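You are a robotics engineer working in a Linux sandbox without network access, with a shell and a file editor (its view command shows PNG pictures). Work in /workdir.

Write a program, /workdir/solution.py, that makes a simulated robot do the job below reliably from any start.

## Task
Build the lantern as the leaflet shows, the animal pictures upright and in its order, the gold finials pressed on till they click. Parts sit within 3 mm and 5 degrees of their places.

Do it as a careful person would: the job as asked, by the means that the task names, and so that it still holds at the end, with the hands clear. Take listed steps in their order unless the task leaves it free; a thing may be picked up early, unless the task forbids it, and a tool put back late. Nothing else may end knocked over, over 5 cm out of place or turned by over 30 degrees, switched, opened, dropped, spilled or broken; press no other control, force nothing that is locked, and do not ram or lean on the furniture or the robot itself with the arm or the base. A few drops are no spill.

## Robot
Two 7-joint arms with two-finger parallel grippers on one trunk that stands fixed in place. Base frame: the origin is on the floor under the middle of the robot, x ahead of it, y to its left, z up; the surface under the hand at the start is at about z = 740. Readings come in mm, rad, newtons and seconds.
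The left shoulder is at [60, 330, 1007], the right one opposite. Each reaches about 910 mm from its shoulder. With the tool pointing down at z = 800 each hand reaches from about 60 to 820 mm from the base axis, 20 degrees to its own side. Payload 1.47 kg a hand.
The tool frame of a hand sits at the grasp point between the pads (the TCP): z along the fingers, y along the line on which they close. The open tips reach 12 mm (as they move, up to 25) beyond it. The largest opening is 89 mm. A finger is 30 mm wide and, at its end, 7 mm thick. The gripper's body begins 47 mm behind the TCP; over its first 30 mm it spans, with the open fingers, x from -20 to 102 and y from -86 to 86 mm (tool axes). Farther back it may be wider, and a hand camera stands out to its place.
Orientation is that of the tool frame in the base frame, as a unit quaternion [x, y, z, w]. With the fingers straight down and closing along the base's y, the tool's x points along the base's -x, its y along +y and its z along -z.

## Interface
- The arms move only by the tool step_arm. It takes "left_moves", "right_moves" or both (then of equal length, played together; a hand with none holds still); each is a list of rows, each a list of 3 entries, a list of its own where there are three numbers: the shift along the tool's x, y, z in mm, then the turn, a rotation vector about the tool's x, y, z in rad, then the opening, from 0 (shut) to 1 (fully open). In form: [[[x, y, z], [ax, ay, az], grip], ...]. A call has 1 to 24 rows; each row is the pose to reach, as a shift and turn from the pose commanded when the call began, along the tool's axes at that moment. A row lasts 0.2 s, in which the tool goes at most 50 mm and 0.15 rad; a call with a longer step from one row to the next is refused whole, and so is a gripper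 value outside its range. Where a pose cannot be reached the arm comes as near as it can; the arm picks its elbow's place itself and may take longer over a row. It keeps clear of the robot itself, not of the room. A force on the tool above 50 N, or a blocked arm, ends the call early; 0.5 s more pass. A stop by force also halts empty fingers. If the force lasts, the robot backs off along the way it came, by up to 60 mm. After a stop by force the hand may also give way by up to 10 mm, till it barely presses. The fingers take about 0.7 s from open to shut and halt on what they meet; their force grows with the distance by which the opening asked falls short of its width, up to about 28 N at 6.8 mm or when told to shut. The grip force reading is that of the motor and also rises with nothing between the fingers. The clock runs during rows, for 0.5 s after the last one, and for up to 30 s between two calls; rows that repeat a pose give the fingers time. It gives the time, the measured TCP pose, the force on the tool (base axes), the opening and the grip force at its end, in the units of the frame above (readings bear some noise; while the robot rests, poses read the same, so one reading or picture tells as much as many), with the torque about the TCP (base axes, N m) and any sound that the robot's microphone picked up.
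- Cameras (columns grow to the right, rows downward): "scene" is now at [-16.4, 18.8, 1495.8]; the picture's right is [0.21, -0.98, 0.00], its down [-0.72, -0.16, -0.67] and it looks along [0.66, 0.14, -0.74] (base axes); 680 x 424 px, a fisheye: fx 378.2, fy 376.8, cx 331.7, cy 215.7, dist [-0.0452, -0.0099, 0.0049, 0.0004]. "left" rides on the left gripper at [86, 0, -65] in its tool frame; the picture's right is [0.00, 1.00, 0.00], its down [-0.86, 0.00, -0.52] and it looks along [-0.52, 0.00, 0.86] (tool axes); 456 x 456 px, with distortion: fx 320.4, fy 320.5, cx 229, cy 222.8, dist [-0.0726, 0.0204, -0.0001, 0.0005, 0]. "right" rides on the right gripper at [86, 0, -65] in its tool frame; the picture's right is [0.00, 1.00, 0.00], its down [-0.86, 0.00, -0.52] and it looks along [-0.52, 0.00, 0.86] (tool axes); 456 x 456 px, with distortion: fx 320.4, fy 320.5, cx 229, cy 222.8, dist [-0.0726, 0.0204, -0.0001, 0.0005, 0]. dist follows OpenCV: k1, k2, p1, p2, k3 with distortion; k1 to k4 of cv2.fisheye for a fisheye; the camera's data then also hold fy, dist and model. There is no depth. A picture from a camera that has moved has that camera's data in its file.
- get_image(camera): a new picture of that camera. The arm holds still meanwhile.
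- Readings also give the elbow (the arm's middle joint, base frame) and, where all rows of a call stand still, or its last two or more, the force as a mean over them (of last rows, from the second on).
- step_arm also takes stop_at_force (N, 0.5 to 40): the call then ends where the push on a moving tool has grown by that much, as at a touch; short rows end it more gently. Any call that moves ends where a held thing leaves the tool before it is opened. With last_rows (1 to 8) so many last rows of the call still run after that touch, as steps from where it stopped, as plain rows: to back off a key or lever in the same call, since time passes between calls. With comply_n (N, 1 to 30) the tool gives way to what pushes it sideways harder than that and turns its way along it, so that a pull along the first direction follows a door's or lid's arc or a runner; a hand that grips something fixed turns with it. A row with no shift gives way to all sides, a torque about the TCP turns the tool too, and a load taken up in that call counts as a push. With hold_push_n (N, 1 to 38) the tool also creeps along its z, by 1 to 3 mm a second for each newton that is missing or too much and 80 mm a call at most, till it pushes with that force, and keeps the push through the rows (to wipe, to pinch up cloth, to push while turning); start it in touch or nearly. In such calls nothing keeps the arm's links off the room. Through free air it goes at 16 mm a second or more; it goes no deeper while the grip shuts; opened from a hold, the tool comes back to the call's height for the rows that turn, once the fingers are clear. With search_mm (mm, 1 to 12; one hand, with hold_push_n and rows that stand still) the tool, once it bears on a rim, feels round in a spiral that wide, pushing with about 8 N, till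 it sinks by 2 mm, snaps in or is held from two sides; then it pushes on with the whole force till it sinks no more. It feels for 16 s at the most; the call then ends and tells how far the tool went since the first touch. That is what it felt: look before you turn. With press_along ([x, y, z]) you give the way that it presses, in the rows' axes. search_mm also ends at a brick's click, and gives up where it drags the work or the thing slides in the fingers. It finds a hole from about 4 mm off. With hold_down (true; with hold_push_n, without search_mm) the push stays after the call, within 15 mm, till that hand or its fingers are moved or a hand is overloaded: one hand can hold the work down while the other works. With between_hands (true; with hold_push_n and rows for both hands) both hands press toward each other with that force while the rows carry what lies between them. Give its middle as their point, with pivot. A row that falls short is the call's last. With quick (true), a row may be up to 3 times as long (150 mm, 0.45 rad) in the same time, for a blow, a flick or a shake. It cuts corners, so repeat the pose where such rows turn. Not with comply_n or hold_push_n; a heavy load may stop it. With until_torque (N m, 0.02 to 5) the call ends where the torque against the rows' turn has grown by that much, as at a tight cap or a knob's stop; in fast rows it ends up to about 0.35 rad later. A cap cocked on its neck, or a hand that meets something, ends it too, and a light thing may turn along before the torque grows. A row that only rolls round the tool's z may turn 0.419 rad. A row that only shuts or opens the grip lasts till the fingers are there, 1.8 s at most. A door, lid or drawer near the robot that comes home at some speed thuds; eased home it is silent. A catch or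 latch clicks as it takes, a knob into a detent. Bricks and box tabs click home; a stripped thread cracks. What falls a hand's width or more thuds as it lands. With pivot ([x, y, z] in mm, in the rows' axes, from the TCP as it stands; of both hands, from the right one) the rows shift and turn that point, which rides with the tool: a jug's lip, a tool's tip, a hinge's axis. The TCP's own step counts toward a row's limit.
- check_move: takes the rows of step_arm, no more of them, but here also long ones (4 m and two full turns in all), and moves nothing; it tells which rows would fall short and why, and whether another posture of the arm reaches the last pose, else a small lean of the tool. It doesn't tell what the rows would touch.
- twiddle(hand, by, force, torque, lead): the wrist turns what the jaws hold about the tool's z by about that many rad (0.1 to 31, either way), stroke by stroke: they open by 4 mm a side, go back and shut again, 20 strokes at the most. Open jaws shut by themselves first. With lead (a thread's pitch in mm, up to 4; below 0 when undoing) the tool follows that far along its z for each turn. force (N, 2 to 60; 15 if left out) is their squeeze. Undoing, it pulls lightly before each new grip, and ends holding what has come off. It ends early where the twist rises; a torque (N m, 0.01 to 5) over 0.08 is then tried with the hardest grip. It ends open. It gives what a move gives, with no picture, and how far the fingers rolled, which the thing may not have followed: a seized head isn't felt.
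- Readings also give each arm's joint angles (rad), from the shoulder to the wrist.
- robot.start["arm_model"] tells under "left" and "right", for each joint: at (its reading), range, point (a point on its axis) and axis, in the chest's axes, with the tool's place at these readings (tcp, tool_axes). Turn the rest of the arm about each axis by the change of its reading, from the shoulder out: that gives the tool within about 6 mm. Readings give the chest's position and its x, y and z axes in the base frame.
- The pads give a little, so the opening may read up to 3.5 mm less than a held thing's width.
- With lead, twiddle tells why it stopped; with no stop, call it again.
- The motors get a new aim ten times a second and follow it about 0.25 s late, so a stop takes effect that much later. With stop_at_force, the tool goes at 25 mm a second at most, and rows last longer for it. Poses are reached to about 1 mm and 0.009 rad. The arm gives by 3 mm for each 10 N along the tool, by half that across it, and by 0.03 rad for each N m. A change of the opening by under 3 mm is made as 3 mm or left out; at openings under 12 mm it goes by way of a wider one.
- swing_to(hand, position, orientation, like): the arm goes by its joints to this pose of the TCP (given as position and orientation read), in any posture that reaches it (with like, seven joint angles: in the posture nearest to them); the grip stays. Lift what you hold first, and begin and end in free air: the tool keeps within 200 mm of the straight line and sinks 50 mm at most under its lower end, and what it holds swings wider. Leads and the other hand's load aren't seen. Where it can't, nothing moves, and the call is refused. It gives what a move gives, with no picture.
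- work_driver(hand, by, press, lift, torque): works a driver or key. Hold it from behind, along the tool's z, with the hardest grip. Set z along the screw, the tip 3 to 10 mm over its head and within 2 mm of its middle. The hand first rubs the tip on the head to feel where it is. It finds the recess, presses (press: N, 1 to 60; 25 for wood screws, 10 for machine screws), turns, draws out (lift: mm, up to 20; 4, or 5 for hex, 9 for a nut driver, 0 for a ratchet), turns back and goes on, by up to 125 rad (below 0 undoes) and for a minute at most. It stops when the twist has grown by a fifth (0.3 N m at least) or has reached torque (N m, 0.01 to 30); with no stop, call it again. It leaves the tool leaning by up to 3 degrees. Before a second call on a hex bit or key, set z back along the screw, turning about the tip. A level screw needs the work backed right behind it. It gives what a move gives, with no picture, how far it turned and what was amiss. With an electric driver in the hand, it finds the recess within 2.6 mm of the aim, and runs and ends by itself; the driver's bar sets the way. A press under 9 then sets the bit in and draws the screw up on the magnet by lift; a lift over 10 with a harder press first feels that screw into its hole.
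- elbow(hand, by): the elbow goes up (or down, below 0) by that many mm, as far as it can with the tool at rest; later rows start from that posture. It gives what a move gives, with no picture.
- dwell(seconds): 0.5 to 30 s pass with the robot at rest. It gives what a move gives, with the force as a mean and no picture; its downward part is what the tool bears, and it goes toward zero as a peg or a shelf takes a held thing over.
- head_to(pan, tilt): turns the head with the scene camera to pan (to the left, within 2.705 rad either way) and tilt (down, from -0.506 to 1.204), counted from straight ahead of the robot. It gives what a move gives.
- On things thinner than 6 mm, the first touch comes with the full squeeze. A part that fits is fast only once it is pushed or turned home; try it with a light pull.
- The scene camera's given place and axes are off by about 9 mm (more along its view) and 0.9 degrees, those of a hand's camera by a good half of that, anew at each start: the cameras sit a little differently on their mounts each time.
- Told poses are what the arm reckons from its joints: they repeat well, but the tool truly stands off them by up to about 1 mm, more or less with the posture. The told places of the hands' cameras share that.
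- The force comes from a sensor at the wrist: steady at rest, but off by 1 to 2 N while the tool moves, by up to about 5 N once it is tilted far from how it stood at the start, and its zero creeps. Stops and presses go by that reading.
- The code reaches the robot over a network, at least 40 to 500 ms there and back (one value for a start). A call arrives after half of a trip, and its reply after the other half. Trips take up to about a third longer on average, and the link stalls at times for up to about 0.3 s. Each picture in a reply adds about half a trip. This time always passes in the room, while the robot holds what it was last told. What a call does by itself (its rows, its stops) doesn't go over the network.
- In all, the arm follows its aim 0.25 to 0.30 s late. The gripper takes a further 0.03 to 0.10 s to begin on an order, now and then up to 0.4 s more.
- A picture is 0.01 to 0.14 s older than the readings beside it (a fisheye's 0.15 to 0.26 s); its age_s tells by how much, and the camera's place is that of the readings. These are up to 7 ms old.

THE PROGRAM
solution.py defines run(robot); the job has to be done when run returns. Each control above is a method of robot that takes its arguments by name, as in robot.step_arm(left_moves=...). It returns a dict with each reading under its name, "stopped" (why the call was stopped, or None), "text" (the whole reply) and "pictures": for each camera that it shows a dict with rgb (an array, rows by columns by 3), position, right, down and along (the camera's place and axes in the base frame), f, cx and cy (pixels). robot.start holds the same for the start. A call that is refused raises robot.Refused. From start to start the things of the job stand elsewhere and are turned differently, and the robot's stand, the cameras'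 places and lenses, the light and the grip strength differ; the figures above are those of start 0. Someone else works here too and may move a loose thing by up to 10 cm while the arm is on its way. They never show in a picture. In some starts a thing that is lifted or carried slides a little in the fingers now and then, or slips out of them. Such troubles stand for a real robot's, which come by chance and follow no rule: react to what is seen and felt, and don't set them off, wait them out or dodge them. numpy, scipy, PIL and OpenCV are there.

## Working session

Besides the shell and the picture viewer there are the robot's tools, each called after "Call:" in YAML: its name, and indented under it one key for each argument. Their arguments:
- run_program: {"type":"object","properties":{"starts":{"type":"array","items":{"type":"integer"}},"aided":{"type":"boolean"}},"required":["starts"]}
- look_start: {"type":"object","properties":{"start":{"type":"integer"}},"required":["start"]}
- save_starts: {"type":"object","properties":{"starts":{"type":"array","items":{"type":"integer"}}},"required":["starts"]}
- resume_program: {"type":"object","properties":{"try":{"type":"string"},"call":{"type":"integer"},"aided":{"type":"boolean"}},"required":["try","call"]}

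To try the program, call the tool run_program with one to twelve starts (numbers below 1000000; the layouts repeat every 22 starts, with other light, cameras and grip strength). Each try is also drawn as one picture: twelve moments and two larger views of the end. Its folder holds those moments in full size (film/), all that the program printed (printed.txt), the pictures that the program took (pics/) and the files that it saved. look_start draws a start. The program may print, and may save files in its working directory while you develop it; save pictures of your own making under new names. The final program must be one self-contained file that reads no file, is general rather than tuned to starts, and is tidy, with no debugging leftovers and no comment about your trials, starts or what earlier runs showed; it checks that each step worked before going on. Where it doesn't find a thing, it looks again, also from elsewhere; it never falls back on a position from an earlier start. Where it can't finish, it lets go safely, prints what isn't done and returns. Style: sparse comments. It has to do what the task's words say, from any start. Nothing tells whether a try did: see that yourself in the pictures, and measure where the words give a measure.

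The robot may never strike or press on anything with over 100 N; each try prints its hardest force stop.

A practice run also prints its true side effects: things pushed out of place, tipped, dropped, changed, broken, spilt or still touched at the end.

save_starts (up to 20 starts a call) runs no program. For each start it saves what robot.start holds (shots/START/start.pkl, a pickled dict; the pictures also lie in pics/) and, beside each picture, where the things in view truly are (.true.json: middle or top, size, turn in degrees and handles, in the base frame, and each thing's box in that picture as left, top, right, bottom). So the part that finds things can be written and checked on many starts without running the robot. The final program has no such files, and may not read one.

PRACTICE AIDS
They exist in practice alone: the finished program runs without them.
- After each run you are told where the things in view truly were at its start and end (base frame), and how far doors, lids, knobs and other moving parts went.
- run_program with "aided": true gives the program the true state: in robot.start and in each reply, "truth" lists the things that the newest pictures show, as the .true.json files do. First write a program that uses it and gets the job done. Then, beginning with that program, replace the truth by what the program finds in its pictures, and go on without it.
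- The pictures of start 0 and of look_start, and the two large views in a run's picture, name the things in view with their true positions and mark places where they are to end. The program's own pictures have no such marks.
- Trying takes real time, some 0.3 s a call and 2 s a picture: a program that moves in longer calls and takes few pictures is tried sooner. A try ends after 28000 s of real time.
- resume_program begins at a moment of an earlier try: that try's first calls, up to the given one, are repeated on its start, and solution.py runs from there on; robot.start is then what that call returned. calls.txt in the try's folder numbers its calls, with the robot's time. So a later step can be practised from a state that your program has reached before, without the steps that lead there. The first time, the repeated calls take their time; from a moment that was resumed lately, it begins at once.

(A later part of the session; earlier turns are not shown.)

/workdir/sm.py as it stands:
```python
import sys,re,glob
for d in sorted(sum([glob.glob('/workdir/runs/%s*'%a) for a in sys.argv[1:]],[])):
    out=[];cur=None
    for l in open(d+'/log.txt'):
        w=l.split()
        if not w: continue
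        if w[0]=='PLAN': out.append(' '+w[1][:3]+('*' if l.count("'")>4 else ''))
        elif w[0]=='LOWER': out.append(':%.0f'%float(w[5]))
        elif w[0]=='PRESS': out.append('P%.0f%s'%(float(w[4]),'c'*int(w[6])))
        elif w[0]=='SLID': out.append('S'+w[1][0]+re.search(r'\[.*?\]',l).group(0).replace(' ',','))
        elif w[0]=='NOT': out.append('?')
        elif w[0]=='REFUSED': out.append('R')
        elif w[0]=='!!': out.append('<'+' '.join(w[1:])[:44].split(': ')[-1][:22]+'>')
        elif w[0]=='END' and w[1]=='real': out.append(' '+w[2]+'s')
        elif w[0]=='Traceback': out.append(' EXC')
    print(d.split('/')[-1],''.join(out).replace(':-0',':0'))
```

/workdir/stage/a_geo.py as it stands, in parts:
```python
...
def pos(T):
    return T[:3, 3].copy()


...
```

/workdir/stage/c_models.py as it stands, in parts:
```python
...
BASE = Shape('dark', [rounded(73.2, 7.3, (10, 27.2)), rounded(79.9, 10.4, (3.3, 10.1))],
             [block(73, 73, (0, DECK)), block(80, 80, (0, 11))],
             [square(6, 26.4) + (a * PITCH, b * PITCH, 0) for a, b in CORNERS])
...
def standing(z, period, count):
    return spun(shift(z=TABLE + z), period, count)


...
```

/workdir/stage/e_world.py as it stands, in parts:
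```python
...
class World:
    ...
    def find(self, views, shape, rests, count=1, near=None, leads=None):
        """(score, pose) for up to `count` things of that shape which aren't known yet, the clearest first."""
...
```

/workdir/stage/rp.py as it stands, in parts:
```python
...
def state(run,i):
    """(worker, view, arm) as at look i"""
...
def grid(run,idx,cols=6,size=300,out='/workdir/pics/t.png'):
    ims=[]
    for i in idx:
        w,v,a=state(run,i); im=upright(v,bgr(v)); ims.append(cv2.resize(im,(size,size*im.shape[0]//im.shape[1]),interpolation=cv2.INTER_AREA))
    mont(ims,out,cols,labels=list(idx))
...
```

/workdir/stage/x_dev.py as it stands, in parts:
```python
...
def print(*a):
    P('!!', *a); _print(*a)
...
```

Call:
run_program:
  starts: [4400,4412,4413,4417,4418,4420,4421,6611]

```text
start 4400: the program ran to its end; ended at 1552 s after 713 calls; force stops 0; side effects: none; picture: runs/038_start4400/film.png
truly, at the start (base frame, mm): electric candle middle [666.0, 199.0, 778.0], turned 113.0 degrees; grooved post middle [693.0, 441.0, 828.0], turned -85.0 degrees; grooved post middle [698.0, 391.0, 828.0], turned -85.0 degrees; grooved post middle [702.0, 341.0, 828.0], turned -85.0 degrees; grooved post middle [707.0, 292.0, 828.0], turned -85.0 degrees; rabbit pane middle [625.0, 685.0, 794.0], turned -79.0 degrees; fret rail middle [475.0, -93.0, 751.0], turned 3.0 degrees; dog pane middle [648.0, 567.0, 794.0], turned -79.0 degrees; fret rail middle [477.0, -202.0, 751.0], turned 171.0 degrees; cat pane middle [605.0, -45.0, 794.0], turned -93.0 degrees; fret rail middle [617.0, -308.0, 751.0], turned 125.0 degrees; bear pane middle [599.0, -165.0, 794.0], turned -93.0 degrees; fret rail middle [493.0, -8.0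, 751.0], turned 175.0 degrees; top frame middle [483.0, 436.0, 761.0], turned -99.0 degrees; lantern roof middle [396.0, 673.0, 770.0], turned 4.0 degrees; gold finial middle [413.0, 271.0, 749.0], turned -57.0 degrees
truly, at the end (base frame, mm): grooved post middle [488.0, 148.0, 830.0], turned 179.0 degrees; grooved post middle [488.0, 252.0, 830.0], turned -180.0 degrees; grooved post middle [592.0, 148.0, 830.0], turned -180.0 degrees; grooved post middle [592.0, 252.0, 830.0], turned 180.0 degrees; rabbit pane middle [488.0, 200.0, 816.0], turned -90.0 degrees; fret rail middle [488.0, 200.0, 875.0], turned 90.0 degrees; dog pane middle [541.0, 147.0, 816.0], turned 0.0 degrees; top frame middle [540.0, 200.0, 892.0], turned 0.0 degrees; lantern roof middle [540.0, 199.0, 920.0], turned -1.0 degrees; gold finial middle [488.0, 148.0, 910.0], turned -135.0 degrees; gold finial middle [488.0, 252.0, 910.0], turned 151.0 degrees; gold finial middle [593.0, 252.0, 910.0], turned -120.0 degrees; gold finial middle [592.0, 148.0, 910.0], turned -110.0 degrees; frame rest middle [483.0, 436.0, 748.0], turned -99.0 degrees
rail: the fingers missed it
rail: it went astray
finial: it lies otherwise than it seemed
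finial: it went astray
the lantern is built

start 4412: the program ran to its end; ended at 1498 s after 698 calls; force stops 0; side effects: none; picture: runs/038_start4412/film.png
truly, at the start (base frame, mm): electric candle middle [533.0, -188.0, 778.0], turned -28.0 degrees; grooved post middle [731.0, 378.0, 828.0], turned -95.0 degrees; grooved post middle [727.0, 328.0, 828.0], turned -95.0 degrees; grooved post middle [723.0, 278.0, 828.0], turned -95.0 degrees; grooved post middle [719.0, 228.0, 828.0], turned -95.0 degrees; rabbit pane middle [567.0, 656.0, 794.0], turned -92.0 degrees; fret rail middle [366.0, 103.0, 751.0], turned -27.0 degrees; dog pane middle [562.0, 536.0, 794.0], turned -92.0 degrees; fret rail middle [700.0, -232.0, 751.0], turned 82.0 degrees; cat pane middle [622.0, -1.0, 794.0], turned -89.0 degrees; fret rail middle [379.0, -196.0, 751.0], turned -2.0 degrees; bear pane middle [623.0, -121.0, 794.0], turned -89.0 degrees; fret rail middle [705.0, -54.0, 751.0], turned -125.0 degrees; top frame middle [433.0, 329.0, 761.0], turned -92.0 degrees; lantern roof middle [464.0, 496.0, 770.0], turned -87.0 degrees; gold finial middle [469.0, -179.0, 749.0], turned -6.0 degrees
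truly, at the end (base frame, mm): grooved post middle [488.0, 98.0, 830.0], turned 180.0 degrees; grooved post middle [488.0, 202.0, 830.0], turned -180.0 degrees; grooved post middle [592.0, 98.0, 830.0], turned 180.0 degrees; grooved post middle [592.0, 202.0, 830.0], turned 180.0 degrees; rabbit pane middle [489.0, 150.0, 816.0], turned -90.0 degrees; fret rail middle [489.0, 150.0, 875.0], turned 90.0 degrees; top frame middle [540.0, 150.0, 892.0], turned -180.0 degrees; lantern roof middle [540.0, 150.0, 919.0], turned -90.0 degrees; gold finial middle [488.0, 202.0, 910.0], turned 123.0 degrees; gold finial middle [488.0, 98.0, 910.0], turned -150.0 degrees; gold finial middle [592.0, 202.0, 910.0], turned 17.0 degrees; gold finial middle [592.0, 98.0, 910.0], turned -74.0 degrees; frame rest middle [433.0, 329.0, 748.0], turned -92.0 degrees
rail: it lies otherwise than it seemed
finial: it lies otherwise than it seemed
finial: it went astray
the lantern is built

start 4413: the program ran to its end; ended at 1321 s after 632 calls; force stops 0; side effects: none; picture: runs/038_start4413/film.png
truly, at the start (base frame, mm): electric candle middle [726.0, 206.0, 778.0], turned 18.0 degrees; grooved post middle [725.0, 425.0, 828.0], turned -108.0 degrees; grooved post middle [710.0, 378.0, 828.0], turned -108.0 degrees; grooved post middle [694.0, 330.0, 828.0], turned -108.0 degrees; grooved post middle [679.0, 283.0, 828.0], turned -108.0 degrees; rabbit pane middle [636.0, 665.0, 794.0], turned -114.0 degrees; fret rail middle [482.0, -6.0, 751.0], turned 16.0 degrees; dog pane middle [588.0, 555.0, 794.0], turned -114.0 degrees; fret rail middle [742.0, 104.0, 751.0], turned -89.0 degrees; cat pane middle [663.0, -50.0, 794.0], turned -90.0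 degrees; fret rail middle [420.0, -107.0, 751.0], turned 11.0 degrees; bear pane middle [663.0, -170.0, 794.0], turned -90.0 degrees; fret rail middle [591.0, 13.0, 751.0], turned -108.0 degrees; top frame middle [434.0, 387.0, 761.0], turned -99.0 degrees; lantern roof middle [396.0, 533.0, 770.0], turned -165.0 degrees; gold finial middle [369.0, 254.0, 749.0], turned -49.0 degrees
truly, at the end (base frame, mm): grooved post middle [488.0, 148.0, 830.0], turned 180.0 degrees; grooved post middle [488.0, 252.0, 830.0], turned -180.0 degrees; grooved post middle [592.0, 148.0, 830.0], turned 180.0 degrees; grooved post middle [592.0, 252.0, 830.0], turned -180.0 degrees; rabbit pane middle [488.0, 200.0, 816.0], turned -90.0 degrees; dog pane middle [541.0, 148.0, 816.0], turned 0.0 degrees; fret rail middle [488.0, 200.0, 875.0], turned -90.0 degrees; top frame middle [540.0, 200.0, 892.0], turned 180.0 degrees; lantern roof middle [540.0, 200.0, 920.0], turned 179.0 degrees; gold finial middle [592.0, 252.0, 910.0], turned 31.0 degrees; gold finial middle [592.0, 148.0, 910.0], turned -74.0 degrees; gold finial middle [488.0, 148.0, 910.0], turned -134.0 degrees; gold finial middle [488.0, 252.0, 910.0], turned 179.0 degrees; frame rest middle [434.0, 387.0, 748.0], turned -99.0 degrees
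finial: it lies otherwise than it seemed
the lantern is built

start 4417: the program ran to its end; ended at 203 s after 113 calls; force stops 0; side effects: none; picture: runs/038_start4417/film.png
truly, at the start (base frame, mm): electric candle middle [315.0, -26.0, 778.0], turned -156.0 degrees; grooved post middle [693.0, 270.0, 828.0], turned -95.0 degrees; grooved post middle [688.0, 220.0, 828.0], turned -95.0 degrees; grooved post middle [684.0, 170.0, 828.0], turned -95.0 degrees; grooved post middle [679.0, 120.0, 828.0], turned -95.0 degrees; rabbit pane middle [652.0, 538.0, 794.0], turned -92.0 degrees; fret rail middle [452.0, -237.0, 751.0], turned 135.0 degrees; dog pane middle [649.0, 418.0, 794.0], turned -92.0 degrees; fret rail middle [376.0, -322.0, 751.0], turned 110.0 degrees; cat pane middle [662.0, -201.0, 794.0], turned -88.0 degrees; fret rail middle [443.0, -117.0, 751.0], turned -24.0 degrees; bear pane middle [665.0, -321.0, 794.0], turned -88.0 degrees; fret rail middle [589.0, -364.0, 751.0], turned 101.0 degrees; top frame middle [410.0, 250.0, 761.0], turned -66.0 degrees; lantern roof middle [396.0, 437.0, 770.0], turned 80.0 degrees; gold finial middle [608.0, -244.0, 749.0], turned 168.0 degrees
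truly, at the end (base frame, mm): electric candle middle [315.0, -26.0, 778.0], turned -156.0 degrees; grooved post middle [693.0, 270.0, 828.0], turned -95.0 degrees; grooved post middle [688.0, 220.0, 828.0], turned -95.0 degrees; grooved post middle [684.0, 170.0, 828.0], turned -95.0 degrees; grooved post middle [679.0, 120.0, 828.0], turned -95.0 degrees; rabbit pane middle [652.0, 538.0, 794.0], turned -92.0 degrees; fret rail middle [452.0, -237.0, 751.0], turned 135.0 degrees; dog pane middle [649.0, 418.0, 794.0], turned -92.0 degrees; fret rail middle [376.0, -322.0, 751.0], turned 110.0 degrees; cat pane middle [662.0, -201.0, 794.0], turned -88.0 degrees; fret rail middle [443.0, -117.0, 751.0], turned -24.0 degrees; bear pane middle [665.0, -321.0, 794.0], turned -88.0 degrees; fret rail middle [589.0, -364.0, 751.0], turned 101.0 degrees; top frame middle [410.0, 250.0, 761.0], turned -66.0 degrees; lantern roof middle [396.0, 437.0, 770.0], turned 80.0 degrees; gold finial middle [522.0, -237.0, 749.0], turned -28.0 degrees
survey: the left camera does not show the base clearly
survey: the left camera does not show the base clearly
survey: the left camera does not show the base clearly
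giving up: the left camera does not show the base clearly
not built in: 1 x candle, 4 x post, 1 x rabbit, 1 x dog, 1 x cat, 1 x bear, 4 x rail, 1 x frame, 4 x finial, 1 x roof

start 4418: the program ran to its end; ended at 1311 s after 617 calls; force stops 0; side effects: none; picture: runs/038_start4418/film.png
truly, at the start (base frame, mm): electric candle middle [442.0, -25.0, 778.0], turned -115.0 degrees; grooved post middle [694.0, 277.0, 828.0], turned -91.0 degrees; grooved post middle [693.0, 227.0, 828.0], turned -91.0 degrees; grooved post middle [692.0, 177.0, 828.0], turned -91.0 degrees; grooved post middle [692.0, 127.0, 828.0], turned -91.0 degrees; rabbit pane middle [655.0, 560.0, 794.0], turned -96.0 degrees; fret rail middle [752.0, -252.0, 751.0], turned 102.0 degrees; dog pane middle [642.0, 440.0, 794.0], turned -96.0 degrees; fret rail middle [385.0, -134.0, 751.0], turned 79.0 degrees; cat pane middle [641.0, -213.0, 794.0], turned -120.0 degrees; fret rail middle [656.0, -39.0, 751.0], turned 19.0 degrees; bear pane middle [580.0, -317.0, 794.0], turned -120.0 degrees; fret rail middle [419.0, -262.0, 751.0], turned 126.0 degrees; top frame middle [500.0, 298.0, 761.0], turned -53.0 degrees; lantern roof middle [499.0, 465.0, 770.0], turned -57.0 degrees; gold finial middle [485.0, -152.0, 749.0], turned -101.0 degrees
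truly, at the end (base frame, mm): grooved post middle [488.0, 48.0, 830.0], turned 180.0 degrees; grooved post middle [488.0, 152.0, 830.0], turned -180.0 degrees; grooved post middle [592.0, 48.0, 830.0], turned 180.0 degrees; grooved post middle [592.0, 152.0, 830.0], turned 180.0 degrees; rabbit pane middle [488.0, 100.0, 816.0], turned -90.0 degrees; cat pane middle [592.0, 100.0, 816.0], turned -89.0 degrees; fret rail middle [488.0, 100.0, 875.0], turned 90.0 degrees; top frame middle [540.0, 100.0, 892.0], turned 0.0 degrees; lantern roof middle [541.0, 99.0, 920.0], turned -90.0 degrees; gold finial middle [593.0, 48.0, 910.0], turned -74.0 degrees; gold finial middle [488.0, 152.0, 910.0], turned 134.0 degrees; gold finial middle [488.0, 48.0, 910.0], turned -138.0 degrees; gold finial middle [592.0, 152.0, 910.0], turned 30.0 degrees; pane stand middle [609.0, -264.0, 750.0], turned -120.0 degrees
rail: the left arm fell 68 mm short
finial: it lies otherwise than it seemed
the lantern is built

start 4420: the program ran to its end; ended at 1613 s after 809 calls; force stops 0; side effects: none; picture: runs/038_start4420/film.png
truly, at the start (base frame, mm): electric candle middle [420.0, -62.0, 778.0], turned 97.0 degrees; grooved post middle [738.0, 350.0, 828.0], turned -93.0 degrees; grooved post middle [736.0, 300.0, 828.0], turned -93.0 degrees; grooved post middle [734.0, 250.0, 828.0], turned -93.0 degrees; grooved post middle [731.0, 200.0, 828.0], turned -93.0 degrees; rabbit pane middle [645.0, 527.0, 794.0], turned -86.0 degrees; fret rail middle [731.0, 63.0, 751.0], turned -27.0 degrees; dog pane middle [654.0, 408.0, 794.0], turned -86.0 degrees; fret rail middle [509.0, -60.0, 751.0], turned -48.0 degrees; cat pane middle [663.0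, -150.0, 794.0], turned -90.0 degrees; fret rail middle [665.0, -36.0, 751.0], turned -140.0 degrees; bear pane middle [663.0, -270.0, 794.0], turned -90.0 degrees; fret rail middle [582.0, -100.0, 751.0], turned 99.0 degrees; top frame middle [497.0, 308.0, 761.0], turned -74.0 degrees; lantern roof middle [340.0, 424.0, 770.0], turned -105.0 degrees; gold finial middle [590.0, -216.0, 749.0], turned -15.0 degrees
truly, at the end (base frame, mm): electric candle middle [540.0, 101.0, 788.0], turned 126.0 degrees; grooved post middle [488.0, 152.0, 830.0], turned 179.0 degrees; grooved post middle [592.0, 48.0, 830.0], turned -180.0 degrees; grooved post middle [488.0, 48.0, 830.0], turned 180.0 degrees; rabbit pane middle [488.0, 99.0, 816.0], turned -89.0 degrees; dog pane middle [541.0, 48.0, 816.0], turned 1.0 degrees; cat pane middle [592.0, 100.0, 816.0], turned -90.0 degrees; fret rail middle [488.0, 99.0, 875.0], turned -89.0 degrees; fret rail middle [592.0, 100.0, 875.0], turned -90.0 degrees; top frame middle [540.0, 100.0, 892.0], turned 0.0 degrees; lantern roof middle [340.0, 424.0, 770.0], turned -105.0 degrees; gold finial middle [592.0, 48.0, 910.0], turned -89.0 degrees; gold finial middle [488.0, 152.0, 910.0], turned 134.0 degrees; gold finial middle [339.0, 33.0, 749.0], turned 167.0 degrees
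rail: it went astray
finial: it lies otherwise than it seemed
finial: it lies otherwise than it seemed
finial: it went astray
it is not at its place
it is not at its place
finial: it lies otherwise than it seemed
finial: it went astray
finial: it lies otherwise than it seemed
finial: it lies otherwise than it seemed
it is not at its place
finial: no grip reaches it
finial: no grip reaches it
finial: no grip reaches it
finial: out of reach for the left arm
finial: out of reach for the left arm
finial: it lies otherwise than it seemed
finial: it lies otherwise than it seemed
finial: no grip reaches it
finial: no grip reaches it
finial: out of reach for the left arm
giving up: out of reach for the left arm
not built in: 2 x finial, 1 x roof

start 4421: the program ran to its end; ended at 1409 s after 700 calls; force stops 0; side effects: none; picture: runs/038_start4421/film.png
truly, at the start (base frame, mm): electric candle middle [715.0, 111.0, 778.0], turned -142.0 degrees; grooved post middle [685.0, 346.0, 828.0], turned -82.0 degrees; grooved post middle [692.0, 297.0, 828.0], turned -82.0 degrees; grooved post middle [698.0, 247.0, 828.0], turned -82.0 degrees; grooved post middle [705.0, 198.0, 828.0], turned -82.0 degrees; rabbit pane middle [656.0, 588.0, 794.0], turned -97.0 degrees; fret rail middle [343.0, -80.0, 751.0], turned 13.0 degrees; dog pane middle [643.0, 469.0, 794.0], turned -97.0 degrees; fret rail middle [720.0, -72.0, 751.0], turned 105.0 degrees; cat pane middle [601.0, -81.0, 794.0], turned -106.0 degrees; fret rail middle [604.0, -350.0, 751.0], turned -145.0 degrees; bear pane middle [569.0, -196.0, 794.0], turned -106.0 degrees; fret rail middle [414.0, -193.0, 751.0], turned 163.0 degrees; top frame middle [530.0, 345.0, 761.0],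 turned -90.0 degrees; lantern roof middle [541.0, 548.0, 770.0], turned -174.0 degrees; gold finial middle [622.0, 304.0, 749.0], turned 85.0 degrees
truly, at the end (base frame, mm): electric candle middle [540.0, 149.0, 788.0], turned 157.0 degrees; grooved post middle [688.0, 346.0, 828.0], turned -78.0 degrees; grooved post middle [698.0, 297.0, 828.0], turned -79.0 degrees; grooved post middle [708.0, 247.0, 828.0], turned -80.0 degrees; grooved post middle [645.0, 197.0, 776.0], turned 0.0 degrees; rabbit pane middle [656.0, 588.0, 794.0], turned -97.0 degrees; fret rail middle [343.0, -80.0, 751.0], turned 13.0 degrees; dog pane middle [643.0, 469.0, 794.0], turned -97.0 degrees; fret rail middle [720.0, -72.0, 751.0], turned 105.0 degrees; cat pane middle [601.0, -81.0, 794.0], turned -106.0 degrees; fret rail middle [604.0, -350.0, 751.0], turned -145.0 degrees; bear pane middle [569.0, -196.0, 794.0], turned -106.0 degrees; fret rail middle [414.0, -193.0, 751.0], turned 163.0 degrees; top frame middle [530.0, 345.0, 761.0], turned -90.0 degrees; lantern roof middle [541.0, 548.0, 770.0], turned -174.0 degrees; gold finial middle [622.0, 304.0, 749.0], turned 85.0 degrees
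it is not at its place
post: it does not go in
post: it does not go in
post: it does not go in
post: it does not go in
post: it does not go in
post: it does not go in
post: it does not go in
post: it does not go in
post: it does not go in
post: it does not go in
giving up: it does not go in
not built in: 4 x post, 1 x rabbit, 1 x dog, 1 x cat, 1 x bear, 4 x rail, 1 x frame, 4 x finial, 1 x roof

start 6611: the program ran to its end; ended at 1369 s after 646 calls; force stops 0; side effects: none; picture: runs/038_start6611/film.png
truly, at the start (base frame, mm): electric candle middle [750.0, 160.0, 778.0], turned 81.0 degrees; grooved post middle [750.0, 387.0, 828.0], turned -95.0 degrees; grooved post middle [746.0, 337.0, 828.0], turned -95.0 degrees; grooved post middle [742.0, 287.0, 828.0], turned -95.0 degrees; grooved post middle [738.0, 238.0, 828.0], turned -95.0 degrees; rabbit pane middle [678.0, 645.0, 794.0], turned -82.0 degrees; fret rail middle [817.0, -236.0, 751.0], turned 142.0 degrees; dog pane middle [694.0, 526.0, 794.0], turned -82.0 degrees; fret rail middle [483.0, -258.0, 751.0], turned -27.0 degrees; cat pane middle [704.0, -122.0, 794.0], turned -105.0 degrees; fret rail middle [789.0, -46.0, 751.0], turned 66.0 degrees; bear pane middle [672.0, -238.0, 794.0], turned -105.0 degrees; fret rail middle [491.0, -42.0, 751.0], turned 126.0 degrees; top frame middle [483.0, 347.0, 761.0], turned -84.0 degrees; lantern roof middle [577.0, 478.0, 770.0], turned 89.0 degrees; gold finial middle [711.0, 93.0, 749.0], turned 168.0 degrees
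truly, at the end (base frame, mm): grooved post middle [538.0, 98.0, 830.0], turned -90.0 degrees; grooved post middle [538.0, 202.0, 830.0], turned 0.0 degrees; grooved post middle [642.0, 202.0, 830.0], turned 0.0 degrees; grooved post middle [642.0, 98.0, 830.0], turned 0.0 degrees; rabbit pane middle [538.0, 149.0, 816.0], turned -90.0 degrees; fret rail middle [538.0, 150.0, 875.0], turned 90.0 degrees; top frame middle [590.0, 150.0, 892.0], turned 180.0 degrees; lantern roof middle [591.0, 150.0, 919.0], turned 90.0 degrees; gold finial middle [538.0, 98.0, 910.0], turned -152.0 degrees; gold finial middle [538.0, 202.0, 910.0], turned 152.0 degrees; gold finial middle [642.0, 202.0, 910.0], turned 105.0 degrees; gold finial middle [642.0, 98.0, 910.0], turned -72.0 degrees
finial: it lies otherwise than it seemed
the lantern is built
```

```bash
cd /workdir && cp -r stage old/v5 && python3 sm.py 038 | cut -c1-900; grep -v "^   " runs/038_start4417/log.txt | head -40
```

```text
038_start4400  can:0 pos:15SF[13.8,16.9]:19SF[13.9,25.1]:16 pos:15 pos:15 pos:15 rab:4P-0 dog:0 cat:15P-0 bea:0 rai:0 rai:0 rai:23:23:0 rai<the fingers missed it> rai<it went astray> rai:0 fra:0 fin:1P-0c fin*<it lies otherwise than> fin*:0<it went astray> fin*:0:2P-0c fin*:6:1P-0c fin*:0:2P0c roo:1<the lantern is built> 1960s
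038_start4412  can:16SF[35.,,59.6]:1 pos:17SF[11.1,17.4]:17:0 pos:14SF[13.2,17.9]:0 pos:0 pos:24SF[17.5,27.9]:27:10ST[20.3,13.1]P-1 rab:0 dog:0 cat:33P-0 bea:0 rai:0 rai:0 rai<it lies otherwise than> rai:1 rai:1 fra:0 fin<it lies otherwise than> fin:1P-0c fin*:-2<it went astray> fin:1P-0c fin*:-1:12:13:12:13:12:13:12:3P-0c fin*:0:1P-0c roo:7ST[3.6,3.1]P0<the lantern is built> 1980s
038_start4413  can:0 pos:16SF[15.8,20.6]:16 pos:0 pos:0 pos:30SF[18.6,31.6]:30:32:30ST[22.5,14.1]P-1 rab:0 dog:0 cat:0 bea*:143:143:8P-0 rai:-1 rai:24:24:24:1 rai:0 rai:0 fra:0 fin:2P-0c fin:2P-0c fin*:0:2P-0c fin*<it lies otherwise than> fin:2P-0c roo:0<the lantern is built> 1776s
038_start4417 <the left camera does n><the left camera does n><the left camera does n><the left camera does n><1 x candle, 4 x post, > 225s
038_start4418  can:-1 pos:0 pos:15 pos:14 pos:17SF[14.1,18.9]:17:15 rab:0 dog:1 cat:0 bea:0 rai<the left arm fell 68 m> rai:22:22:0 rai:0 rai:0 rai:22:0 fra:0 fin:2P-1c fin:2P0c fin<it lies otherwise than> fin*:0:2P-1c fin*:0:2P0c roo:0<the lantern is built> 1754s
038_start4420  can:14SF[33.5,55.,]:15:-1 pos:0 pos:15 pos:14SF[14.7,19.6]:0 pos:14 rab:0 dog:0 cat:0 bea:0 rai:22:22:22:22:22:22:23:22:22:22:-1 rai:2 rai<it went astray> rai:0 rai:0 fra:0 fin:14:3P-0c fin<it lies otherwise than> fin:14:4P-0c fin*<it lies otherwise than> fin<it went astray> fin:4P-8<it is not at its place> fin*:0:1P-10<it is not at its place> fin<it lies otherwise than> fin<it went astray> fin<it lies otherwise than> fin<it lies otherwise than> fin*:0:0P-9<it is not at its place><no grip reaches it><no grip reaches it><no grip reaches it> fin<out of reach for the l> fin<out of reach for the l> fin<it lies otherwise than> fin<it lies otherwise than><no grip reaches it><no grip reaches it> fin<out of reach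 for the l><out of reach for the l><2 x finial, 1 x roof> 2091s
038_start4421  can:13SF[54.8,66.,]:14:-2 pos:16SF[11.9,12.1]:16:16:16:16:15:15:15:15:14:14:13SF[14.8,14.7]:12:11:10:8?P-10<it is not at its place> pos:34SF[11.1,11.6]:34:34:34:34:34:34:34:34:34:34:34:34:34:34:34:34:34:34:34<it does not go in> pos:34SF[12.5,13.2]:34:34:34:34:34:34:34:34:34:34:34:34:34:34:34:34:34:34:34<it does not go in> pos:34SF[11.7,13.1]:34:34:34:34:34:34:34:34:34:34:34:34:34:34:34:34:34:34:34<it does not go in> pos:34SF[11.6,11.2]:34:34:34:34:34:34:34:34:34:34:34:34:34:34:34:34:34:34:34<it does not go in>:15 pos:34SF[12.,,12.3]:34:34:34:34:34:34:34:34:34:34:34:34:34:34:34:34:34:34:34<it does not go in> pos:34SF[12.1,14.4]:34:34:34:34:34:34:34:34:34:34:34:34:34:34:34:34:34:34:34<it does not go in> pos:34SF[11.6,13.5]:34:34:34:34:34:34:34:34:34:34:34:34:34:34:34:34:34:34:34<it does not go in> pos:34SF[13.2,13.,]:34:34:34:34:34:34:34:34:34:34:34:34:34:34:34:34:34:34:34<i
038_start6611  can:0 pos:0 pos:0 pos:0 pos:15 rab:0 dog:0 cat*:0 bea*:0 rai:0 rai:0 rai:0 rai:0 fra:0 fin*:0:1P-1c fin*:0:3P-1c fin*<it lies otherwise than> fin*:0:1P-1c fin*:0:1P-1c roo:1<the lantern is built> 1768s
 look 0 scene call 3
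 table [ 144. -584.] [964. 688.]
 look 1 scene call 9
 table [ 148. -584.] [964. 688.]
 look 2 left call 13
 look 3 left call 16
 look 4 left call 19
 look 5 left call 23
 find BASE [('0.58', 503, 50)]
 look 6 left call 27
 look 7 left call 30
 look 8 left call 33
 look 9 left call 36
 look 10 left call 39
 FIT slide BASE 0.17 392 moved [12.1 -6.3  0. ] deg [0.  0.  0.2] swell 0.99 
 CAL left 0.35 875 [-2.4 -2.5  4.2] [0.11, -0.42, 0.11] spread [0.85, 0.91, 0.72] [0.14, 0.13, 0.09] base [502.6  50.2] z 0.20 yaw 0.04 swell 0.02
!! survey: the left camera does not show the base clearly
 look 11 scene call 42
 table [ 148. -584.] [896. 688.]
 look 12 scene call 46
 table [ 148. -584.] [964. 688.]
 look 13 left call 49
 look 14 left call 52
 look 15 left call 55
 look 16 left call 59
 find BASE [('0.58', 503, 50)]
 look 17 left call 63
 look 18 left call 66
 look 19 left call 69
 look 20 left call 72
 look 21 left call 75
 FIT slide BASE 0.16 377 moved [14.6 -4.   0. ] deg [0.  0.  0.2] swell 0.82 
 CAL left 0.35 828 [-2.8 -3.2  5.4] [0.0, -0.33, 0.19] spread [0.96, 0.98, 0.91] [0.15, 0.15, 0.1] base [502.6  50.2] z 0.04 yaw 0.09 swell 0.00
!! survey: the left camera does not show the base clearly
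 look 22 scene call 78
 table [ 148. -584.] [900. 688.]
 look 23 scene call 82
 table [ 148. -584.] [964. 688.]
 look 24 left call 85
 look 25 left call 88
```

```bash
cd /workdir/stage && python3 -c "
from rp import *
grid('038_start4417', range(0,11), cols=4, size=340)"
```

```text
(no output)
```

View /workdir/pics/t.png

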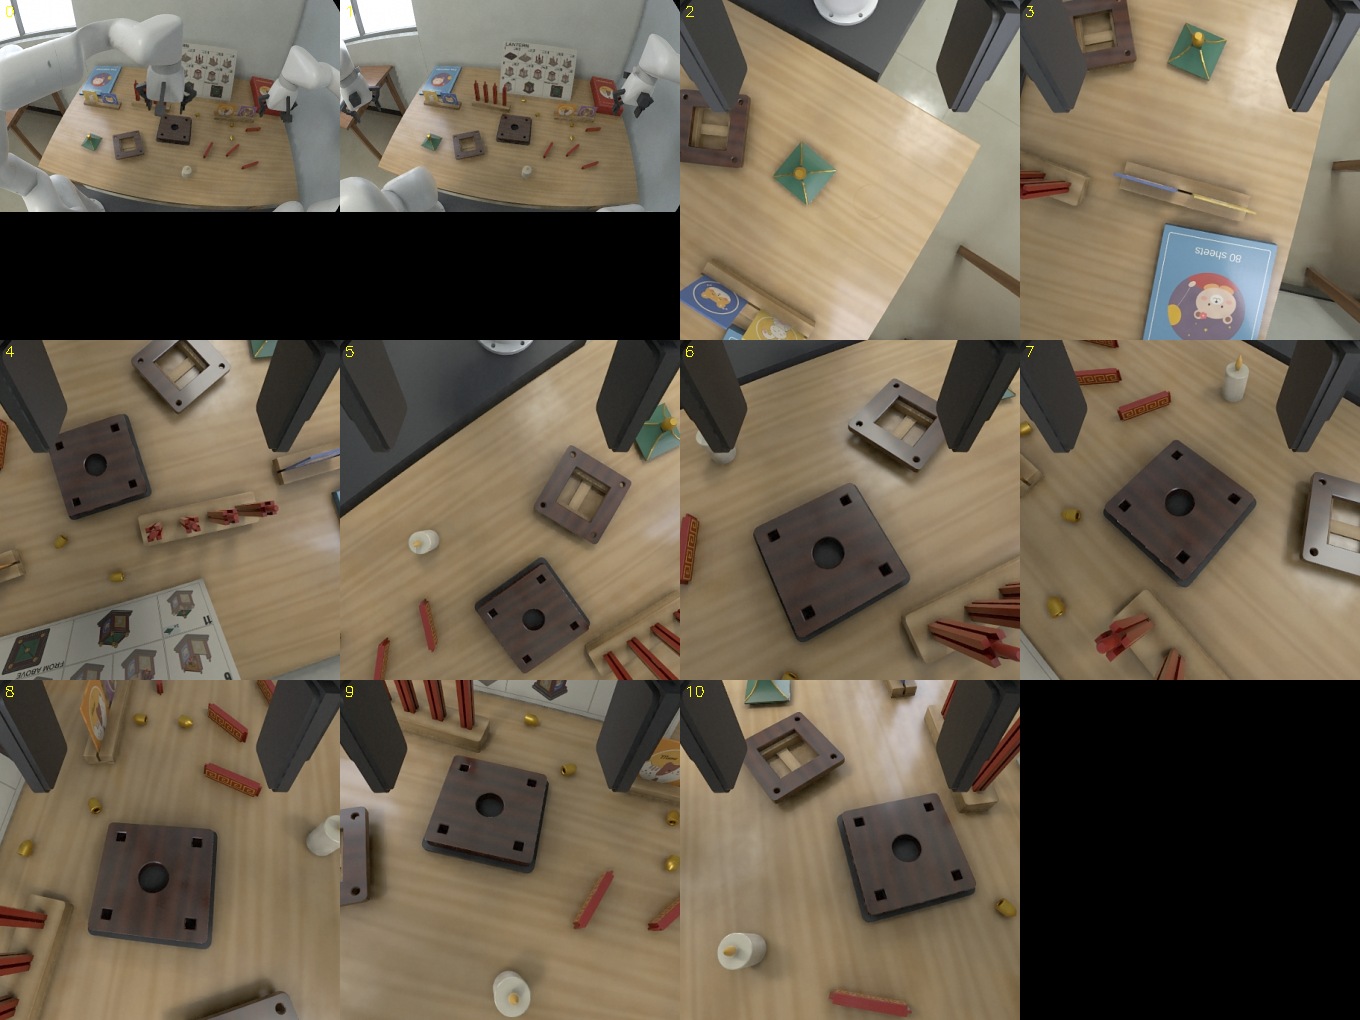

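```bash
cd /workdir && grep -n "" runs/038_start4421/log.txt | sed -n 62,185p | cut -c1-170
```

```text
62: find roof [('0.47', 541, 546)]
63: find candle [('0.37', 714, 112)]
64: find rail [('0.47', 413, -194), ('0.39', 603, -350), ('0.34', 720, -72), ('0.31', 341, -80)]
65: find finial [('0.49', 399, 99), ('0.44', 419, 259), ('0.38', 343, 199), ('0.36', 626, 295)]
66:PLAN candle [714. 112.] -> [540. 150.] ['l0:0.0', 'l0:0.2'] 2s call 64 real 320
67:   65 swing r 0  t129 [ 540.1 -134.8 1086.3] F [0.5 0.1 0. ] g 88.8  
68:   66 swing r 0  t132 [ 400.4 -329.9 1100.3] F [ 0.6  0.4 -0.3] g 88.8  
69:   67 step_ l 2  t133 [ 260.1  539.2 1159.7] F [ 0.  -0.4  0. ] g 88.8  
70:   68 swing l 0  t135 [ 564.8  454.9 1115.5] F [ 0.   0.  -0.2] g 88.8  
71:   69 swing l 0  t137 [714.1 113.5 924.8] F [-0.1  0.1  0.3] g 88.8  
72:   70 step_ l 2  t138 [714.2 113.9 865.6] F [ 0.1 -0.1  0.3] g 88.8  
73:   71 step_ l 1  t140 [714.5 109.8 862.7] F [0.  0.  0.2] g 88.8  
74:   72 step_ l 1  t141 [714.2 112.  863.6] F [ 0.  -0.2  0.2] g 88.8  
75:   73 step_ l 1  t142 [714.2 111.9 863.6] F [ 0.1 -0.1  0.2] g 62.0  
76: look 18 left call 75
77: FIT refine candle 0.95 143 moved [-0.7 -6.7  0.1] deg [ 0.   0.  -0.9] swell 0.54 
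78: FIT refine candle 0.93 170 moved [-0.2 -0.   0. ] deg [0.  0.  0.1] swell 0.11 
79:   76 step_ l 3  t145 [714.4 105.6 852.3] F [-0.1 -0.3  0. ] g 62.0  
80:   77 step_ l 13 5 t148 [713.8 105.2 789.3] F [-0.1 -0.1  0. ] g 62.0  
81:   78 step_ l 1  t150 [713.9 105.2 789.4] F [-0.1 -0.1  0. ] g 37.6  
82:   79 step_ l 8  t152 [713.3 105.4 863.8] F [ 0.1 -0.3 -0.6] g 37.6  
83:   80 swing l 0  t154 [640.7 120.3 895.8] F [ 0.6 -0.3 -0.6] g 37.6  
84:   81 swing l 0  t156 [539.3 149.9 902.6] F [ 0.4 -0.3 -0.2] g 37.6  
85:   82 step_ l 2  t157 [539.5 149.9 842.6] F [ 0.1 -0.1  0. ] g 37.6  
86: look 19 left call 84
87: LANTERN 0.94 515 [-3.6 -2.   2.2] -0.38 deg swell 0.41 -> [536.1 148.2] -0.35
88:   85 step_ l 4  t160 [536.2 148.5 838.7] F [ 0.  -0.2 -0.2] g 37.6  
89:   86 step_ l 24 12 t166 [536.7 150.6 814.7] F [0.2 2.1 1.4] g 37.6 STOP 
90: LOWER candle from 32 short 13.2 off [0.7 2.4]
91: look 20 left call 88
92: SLID False [54.8 66. ] 
93: MISSED [0. 0.] next [1.2 0. ]
94:   89 step_ l 4  t169 [536.3 145.1 819.8] F [-0.1 -0.2 -0.1] g 37.6  
95:   90 step_ l 22 12 t172 [537.5 149.6 815.7] F [-0.6  1.6  1.1] g 37.6 STOP 
96: LOWER candle from 13 short 14.2 off [0.4 2.1]
97: MISSED [1.2 0. ] next [-1.2  0. ]
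98:   91 step_ l 4  t174 [534.7 146.6 820.3] F [-0.1 -0.3 -0.2] g 37.6  
99:   92 step_ l 23 12 t179 [536.1 150.6 799.1] F [1.5 2.2 0.6] g 37.6 STOP 
100: LOWER candle from 14 short -2.4 off [1.3 1.8]
101:   93 step_ l 1  t180 [534.6 148.9 798.8] F [ 0.4 -0.2  0.2] g 48.4  
102:   94 step_ l 8  t182 [535.  149.5 874.2] F [-0.3  0.   0.2] g 48.4  
103: look 21 left call 96
104: LANTERN 0.94 563 [0.5 0.3 1.9] -0.00 deg swell 0.48 -> [536.5 148.5] -0.35
105: FIT shows candle 0.97 134 moved [-0.4 -1.   0.2] deg [ 0.7 -0.2  0.1] swell 0.10 
106:PLAN post [702. 196.] -> [589. 200.] ['l0:0.0', 'l0:0.0'] 1s call 96 real 389
107:   97 swing l 0  t187 [642.2 161.9 944. ] F [0.3 0.  0.1] g 48.4  
108:   98 swing l 0  t189 [ 702.4  196.1 1006.1] F [-0.2 -0.4  0.2] g 48.4  
109:   99 step_ l 2  t190 [702.4 195.7 946.4] F [ 0.1 -0.1  0. ] g 48.4  
110:   100 step_ l 1  t191 [702.3 195.8 946.4] F [ 0.  -0.1  0.1] g 31.6  
111: look 22 left call 102
112: FIT refine post 0.88 130 moved [ 6.9 -2.9 -0. ] deg [0.  0.  0.7] swell -0.17 
113: FIT refine post 0.89 156 moved [ 0.1 -0.6  0. ] deg [0. 0. 0.] swell -0.06 
114:   103 step_ l 3  t194 [709.7 192.2 934. ] F [-0.1 -0.2  0.4] g 31.6  
115:   104 step_ l 13 5 t198 [709.  191.7 870.7] F [-0.1 -0.3  0.1] g 31.6  
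116:   105 step_ l 1  t199 [709.  191.8 870.7] F [-0.1 -0.2  0. ] g 17.9  
117:   106 step_ l 8  t201 [708.6 191.7 944.6] F [-0.2 -0.6 -0.5] g 17.9  
118:   107 swing l 0  t204 [588.6 200.3 974.8] F [ 0.1 -0.3 -0.3] g 17.9  
119:   108 step_ l 2  t205 [588.7 199.9 915.7] F [ 0.1 -0.5  0. ] g 17.9  
120: look 23 left call 110
121: LANTERN 0.84 321 [ 1.  -2.2  0.9] 0.03 deg swell 0.44 -> [537.5 146.3] -0.32
122:   111 step_ l 4  t208 [590.1 198.6 910.6] F [ 0.  -0.3 -0.1] g 17.9  
123:   112 step_ l 24 3.5 t213 [589.6 198.1 889.2] F [ 0.5 -0.4  0. ] g 17.9 STOP 
124: LOWER post from 33 short 15.6 off [-0.   0.4]
125:   113 step_ l 20 8 t215 [590.1 198.1 889.2] F [ 0.3 -0.4  0. ] g 17.9 STOP 
126: look 24 left call 115
127: SLID False [11.9 12.1] 
128: MISSED [0. 0.] next [-1.  0.]
129:   116 step_ l 4  t218 [588.2 197.8 894.4] F [ 0.4  0.  -0.6] g 17.9  
130:   117 step_ l 24 3.5 t220 [588.4 197.8 889.5] F [ 0.4 -0.3 -0.1] g 17.9 STOP 
131: LOWER post from 16 short 15.9 off [-0.4  0.1]
132:   118 step_ l 20 8 t222 [589.1 197.4 889.5] F [ 0.1 -0.1  0.1] g 17.9 STOP 
133: MISSED [-1.  0.] next [ 0.8 -0.5]
134:   119 step_ l 4  t225 [590.2 197.8 894. ] F [-0.1 -0.1 -0.2] g 17.9  
135:   120 step_ l 24 3.5 t227 [590.1 197.7 889.4] F [ 0.1 -0.2  0.1] g 17.9 STOP 
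136: LOWER post from 16 short 15.8 off [0.5 0.7]
137:   121 step_ l 20 8 t229 [590.3 197.4 889.4] F [ 0.2 -0.2  0.1] g 17.9 STOP 
138: MISSED [ 0.8 -0.5] next [0.2 1. ]
139:   122 step_ l 4  t231 [589.6 199.7 893.8] F [ 0.  -0.3 -0.4] g 17.9  
140:   123 step_ l 24 3.5 t233 [590.  198.3 889.3] F [ 0.2 -0.2  0.1] g 17.9 STOP 
141: LOWER post from 16 short 15.7 off [-0.1 -0.4]
142:   124 step_ l 20 8 t235 [590.9 198.3 889.5] F [ 0.2 -0.4  0.5] g 17.9 STOP 
143: MISSED [0.2 1. ] next [-0.5 -1. ]
144:   125 step_ l 4  t237 [588.  197.4 894.7] F [-0.1  0.1  0.1] g 17.9  
145:   126 step_ l 24 3.5 t239 [589.2 196.8 889.1] F [ 0.  -0.1  0. ] g 17.9 STOP 
146: LOWER post from 16 short 15.5 off [0.6 0.3]
147:   127 step_ l 20 8 t241 [589.6 196.5 889. ] F [ 0.4  0.  -0.2] g 17.9 STOP 
148: MISSED [-0.5 -1. ] next [-1.   0.8]
149:   128 step_ l 4  t243 [588.8 199.1 893.6] F [ 0.1 -0.1 -0.2] g 17.9  
150:   129 step_ l 24 3.5 t246 [588.2 199.  888.5] F [ 0.  -0.5  0.3] g 17.9 STOP 
151: LOWER post from 15 short 14.9 off [0.1 0.7]
152:   130 step_ l 20 8 t248 [589.2 198.6 888.4] F [ 0.5 -0.3  0.3] g 17.9 STOP 
153: MISSED [-1.   0.8] next [1.  0.5]
154:   131 step_ l 4  t250 [590.  198.7 893.6] F [-0.1  0.  -0.2] g 17.9  
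155:   132 step_ l 24 3.5 t252 [591.2 199.  888.2] F [ 0.1  0.2 -0.2] g 17.9 STOP 
156: LOWER post from 15 short 14.6 off [0.1 0.8]
157:   133 step_ l 19 8 t254 [591.  199.  888.1] F [0.2 0.3 0.4] g 17.9 STOP 
158: MISSED [1.  0.5] next [ 0.5 -1. ]
159:   134 step_ l 4  t256 [590.2 196.  893.5] F [ 0.  -0.2 -0.3] g 17.9  
160:   135 step_ l 24 3.5 t258 [590.  197.4 888.4] F [-0.1 -0.2  0.6] g 17.9 STOP 
161: LOWER post from 15 short 14.8 off [0.1 0.4]
162:   136 step_ l 20 8 t260 [590.7 197.  888.2] F [ 0.1 -0.4  0.2] g 17.9 STOP 
163: MISSED [ 0.5 -1. ] next [-1.  -0.8]
164:   137 step_ l 4  t262 [587.8 197.9 893. ] F [ 0.1 -0.3  0. ] g 17.9  
165:   138 step_ l 23 3.5 t264 [589.2 196.8 888.2] F [ 0.  -0.2  0.1] g 17.9 STOP 
166: LOWER post from 15 short 14.6 off [ 0.8 -0.4]
167:   139 step_ l 19 8 t267 [589.2 196.4 887.7] F [ 0.  -0.2  0.2] g 17.9 STOP 
168: MISSED [-1.  -0.8] next [-0.2  0.8]
169:   140 step_ l 4  t269 [589.  199.2 892.8] F [-0.1 -0.5 -0.2] g 17.9  
170:   141 step_ l 23 3.5 t271 [589.5 198.8 887.5] F [ 0.  -0.6 -0.2] g 17.9 STOP 
171: LOWER post from 14 short 13.9 off [-0.3 -0.2]
172:   142 step_ l 19 8 t273 [590.7 198.5 887. ] F [ 0.  -0.3  0.3] g 17.9 STOP 
173: MISSED [-0.2  0.8] next [1. 0.]
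174:   143 step_ l 4  t275 [589.4 198.4 892.4] F [-0.1 -0.6  0. ] g 17.9  
175:   144 step_ l 23 3.5 t278 [591.3 198.1 887.3] F [ 0.1 -0.3 -0.1] g 17.9 STOP 
176: LOWER post from 13 short 13.7 off [1.2 1.1]
177:   145 step_ l 19 8 t279 [591.7 198.  886.5] F [0.2 0.1 0. ] g 17.9 STOP 
178: MISSED [1. 0.] next [ 0.5 -1. ]
179:   146 step_ l 4  t282 [590.1 196.8 891.5] F [ 0.1 -0.5 -0.3] g 17.9  
180:   147 step_ l 22 3.5 t284 [590.  196.7 886.3] F [-0.1 -0.2  0.4] g 17.9 STOP 
181: LOWER post from 13 short 12.7 off [-0.6 -0.5]
182:   148 step_ l 18 8 t286 [591.  196.3 885.2] F [ 0.  -0.3 -0.3] g 17.9 STOP 
183: look 25 left call 150
184: SLID False [14.8 14.7] 
185: MISSED [ 0.5 -1. ] next [-0.8  0.5]
```

```bash
cd /workdir/stage && cat > t21.py <<'EOF'
from rp import *
for d in sorted(glob.glob('/workdir/runs/03[378]*')):
    run=d.split('/')[-1]; o=[]
    for i in range(1,6):
        w,v,a=state(run,i); w.world.things=[]
        o+= ['%.2f@%d,%d'%(s,*pos(T)[:2]) for s,T in w.world.find([v],BASE,standing(0,np.pi/2,6))] or ['-']
    print(run,*o,flush=True)
EOF
python3 t21.py
```

```text
033_start2204 0.63@548,207 0.16@502,412 0.21@524,417 0.56@540,201 0.49@536,198
033_start2205 0.58@546,52 0.11@792,524 0.20@222,518 0.46@782,530 0.35@541,41
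033_start2206 0.58@519,153 0.13@431,358 0.35@450,348 0.51@796,637 0.49@543,149
033_start2207 0.54@550,159 0.10@776,713 0.14@362,560 0.47@537,154 0.49@537,151
033_start2208 0.58@540,141 0.10@786,634 0.31@531,327 0.58@537,145 0.53@539,146
033_start2210 0.57@544,202 0.17@436,387 0.14@457,399 0.55@545,205 0.53@544,204
037_start4409 0.60@594,159 0.23@498,350 0.25@540,362 0.51@369,478 0.45@595,151
037_start4411 0.63@573,142 0.06@685,623 0.22@493,331 0.54@594,149 0.55@593,147
037_start4414 0.55@574,144 0.05@767,622 0.30@518,315 0.52@590,145 0.47@593,141
037_start4415 0.55@589,97 0.10@821,580 0.12@998,615 0.43@593,103 0.43@588,102
037_start4416 0.57@551,111 0.14@789,583 0.23@525,300 0.51@541,101 0.43@542,98
037_start4419 0.62@546,38 0.13@707,543 0.28@346,421 0.48@544,46 0.39@547,46
038_start4400 0.59@542,211 0.18@481,408 0.33@483,406 0.42@533,191 0.44@539,193
038_start4412 0.58@552,150 0.18@778,639 0.23@434,311 0.61@503,534 0.47@542,153
038_start4413 0.59@529,215 0.10@307,425 0.20@506,418 0.62@396,560 0.49@545,199
038_start4417 0.58@502,50 0.10@395,247 0.17@432,234 0.43@534,44 0.44@537,46
038_start4418 0.58@550,101 0.13@777,694 0.26@496,278 0.60@509,511 0.42@534,98
038_start4420 0.65@550,105 0.06@498,313 0.41@307,395 0.53@544,94 0.47@546,91
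038_start4421 0.56@547,154 0.07@786,653 0.36@528,318 0.33@534,150 0.34@568,600
038_start6611 0.58@597,160 0.11@830,638 0.12@1005,664 0.51@833,633 0.52@592,146
```

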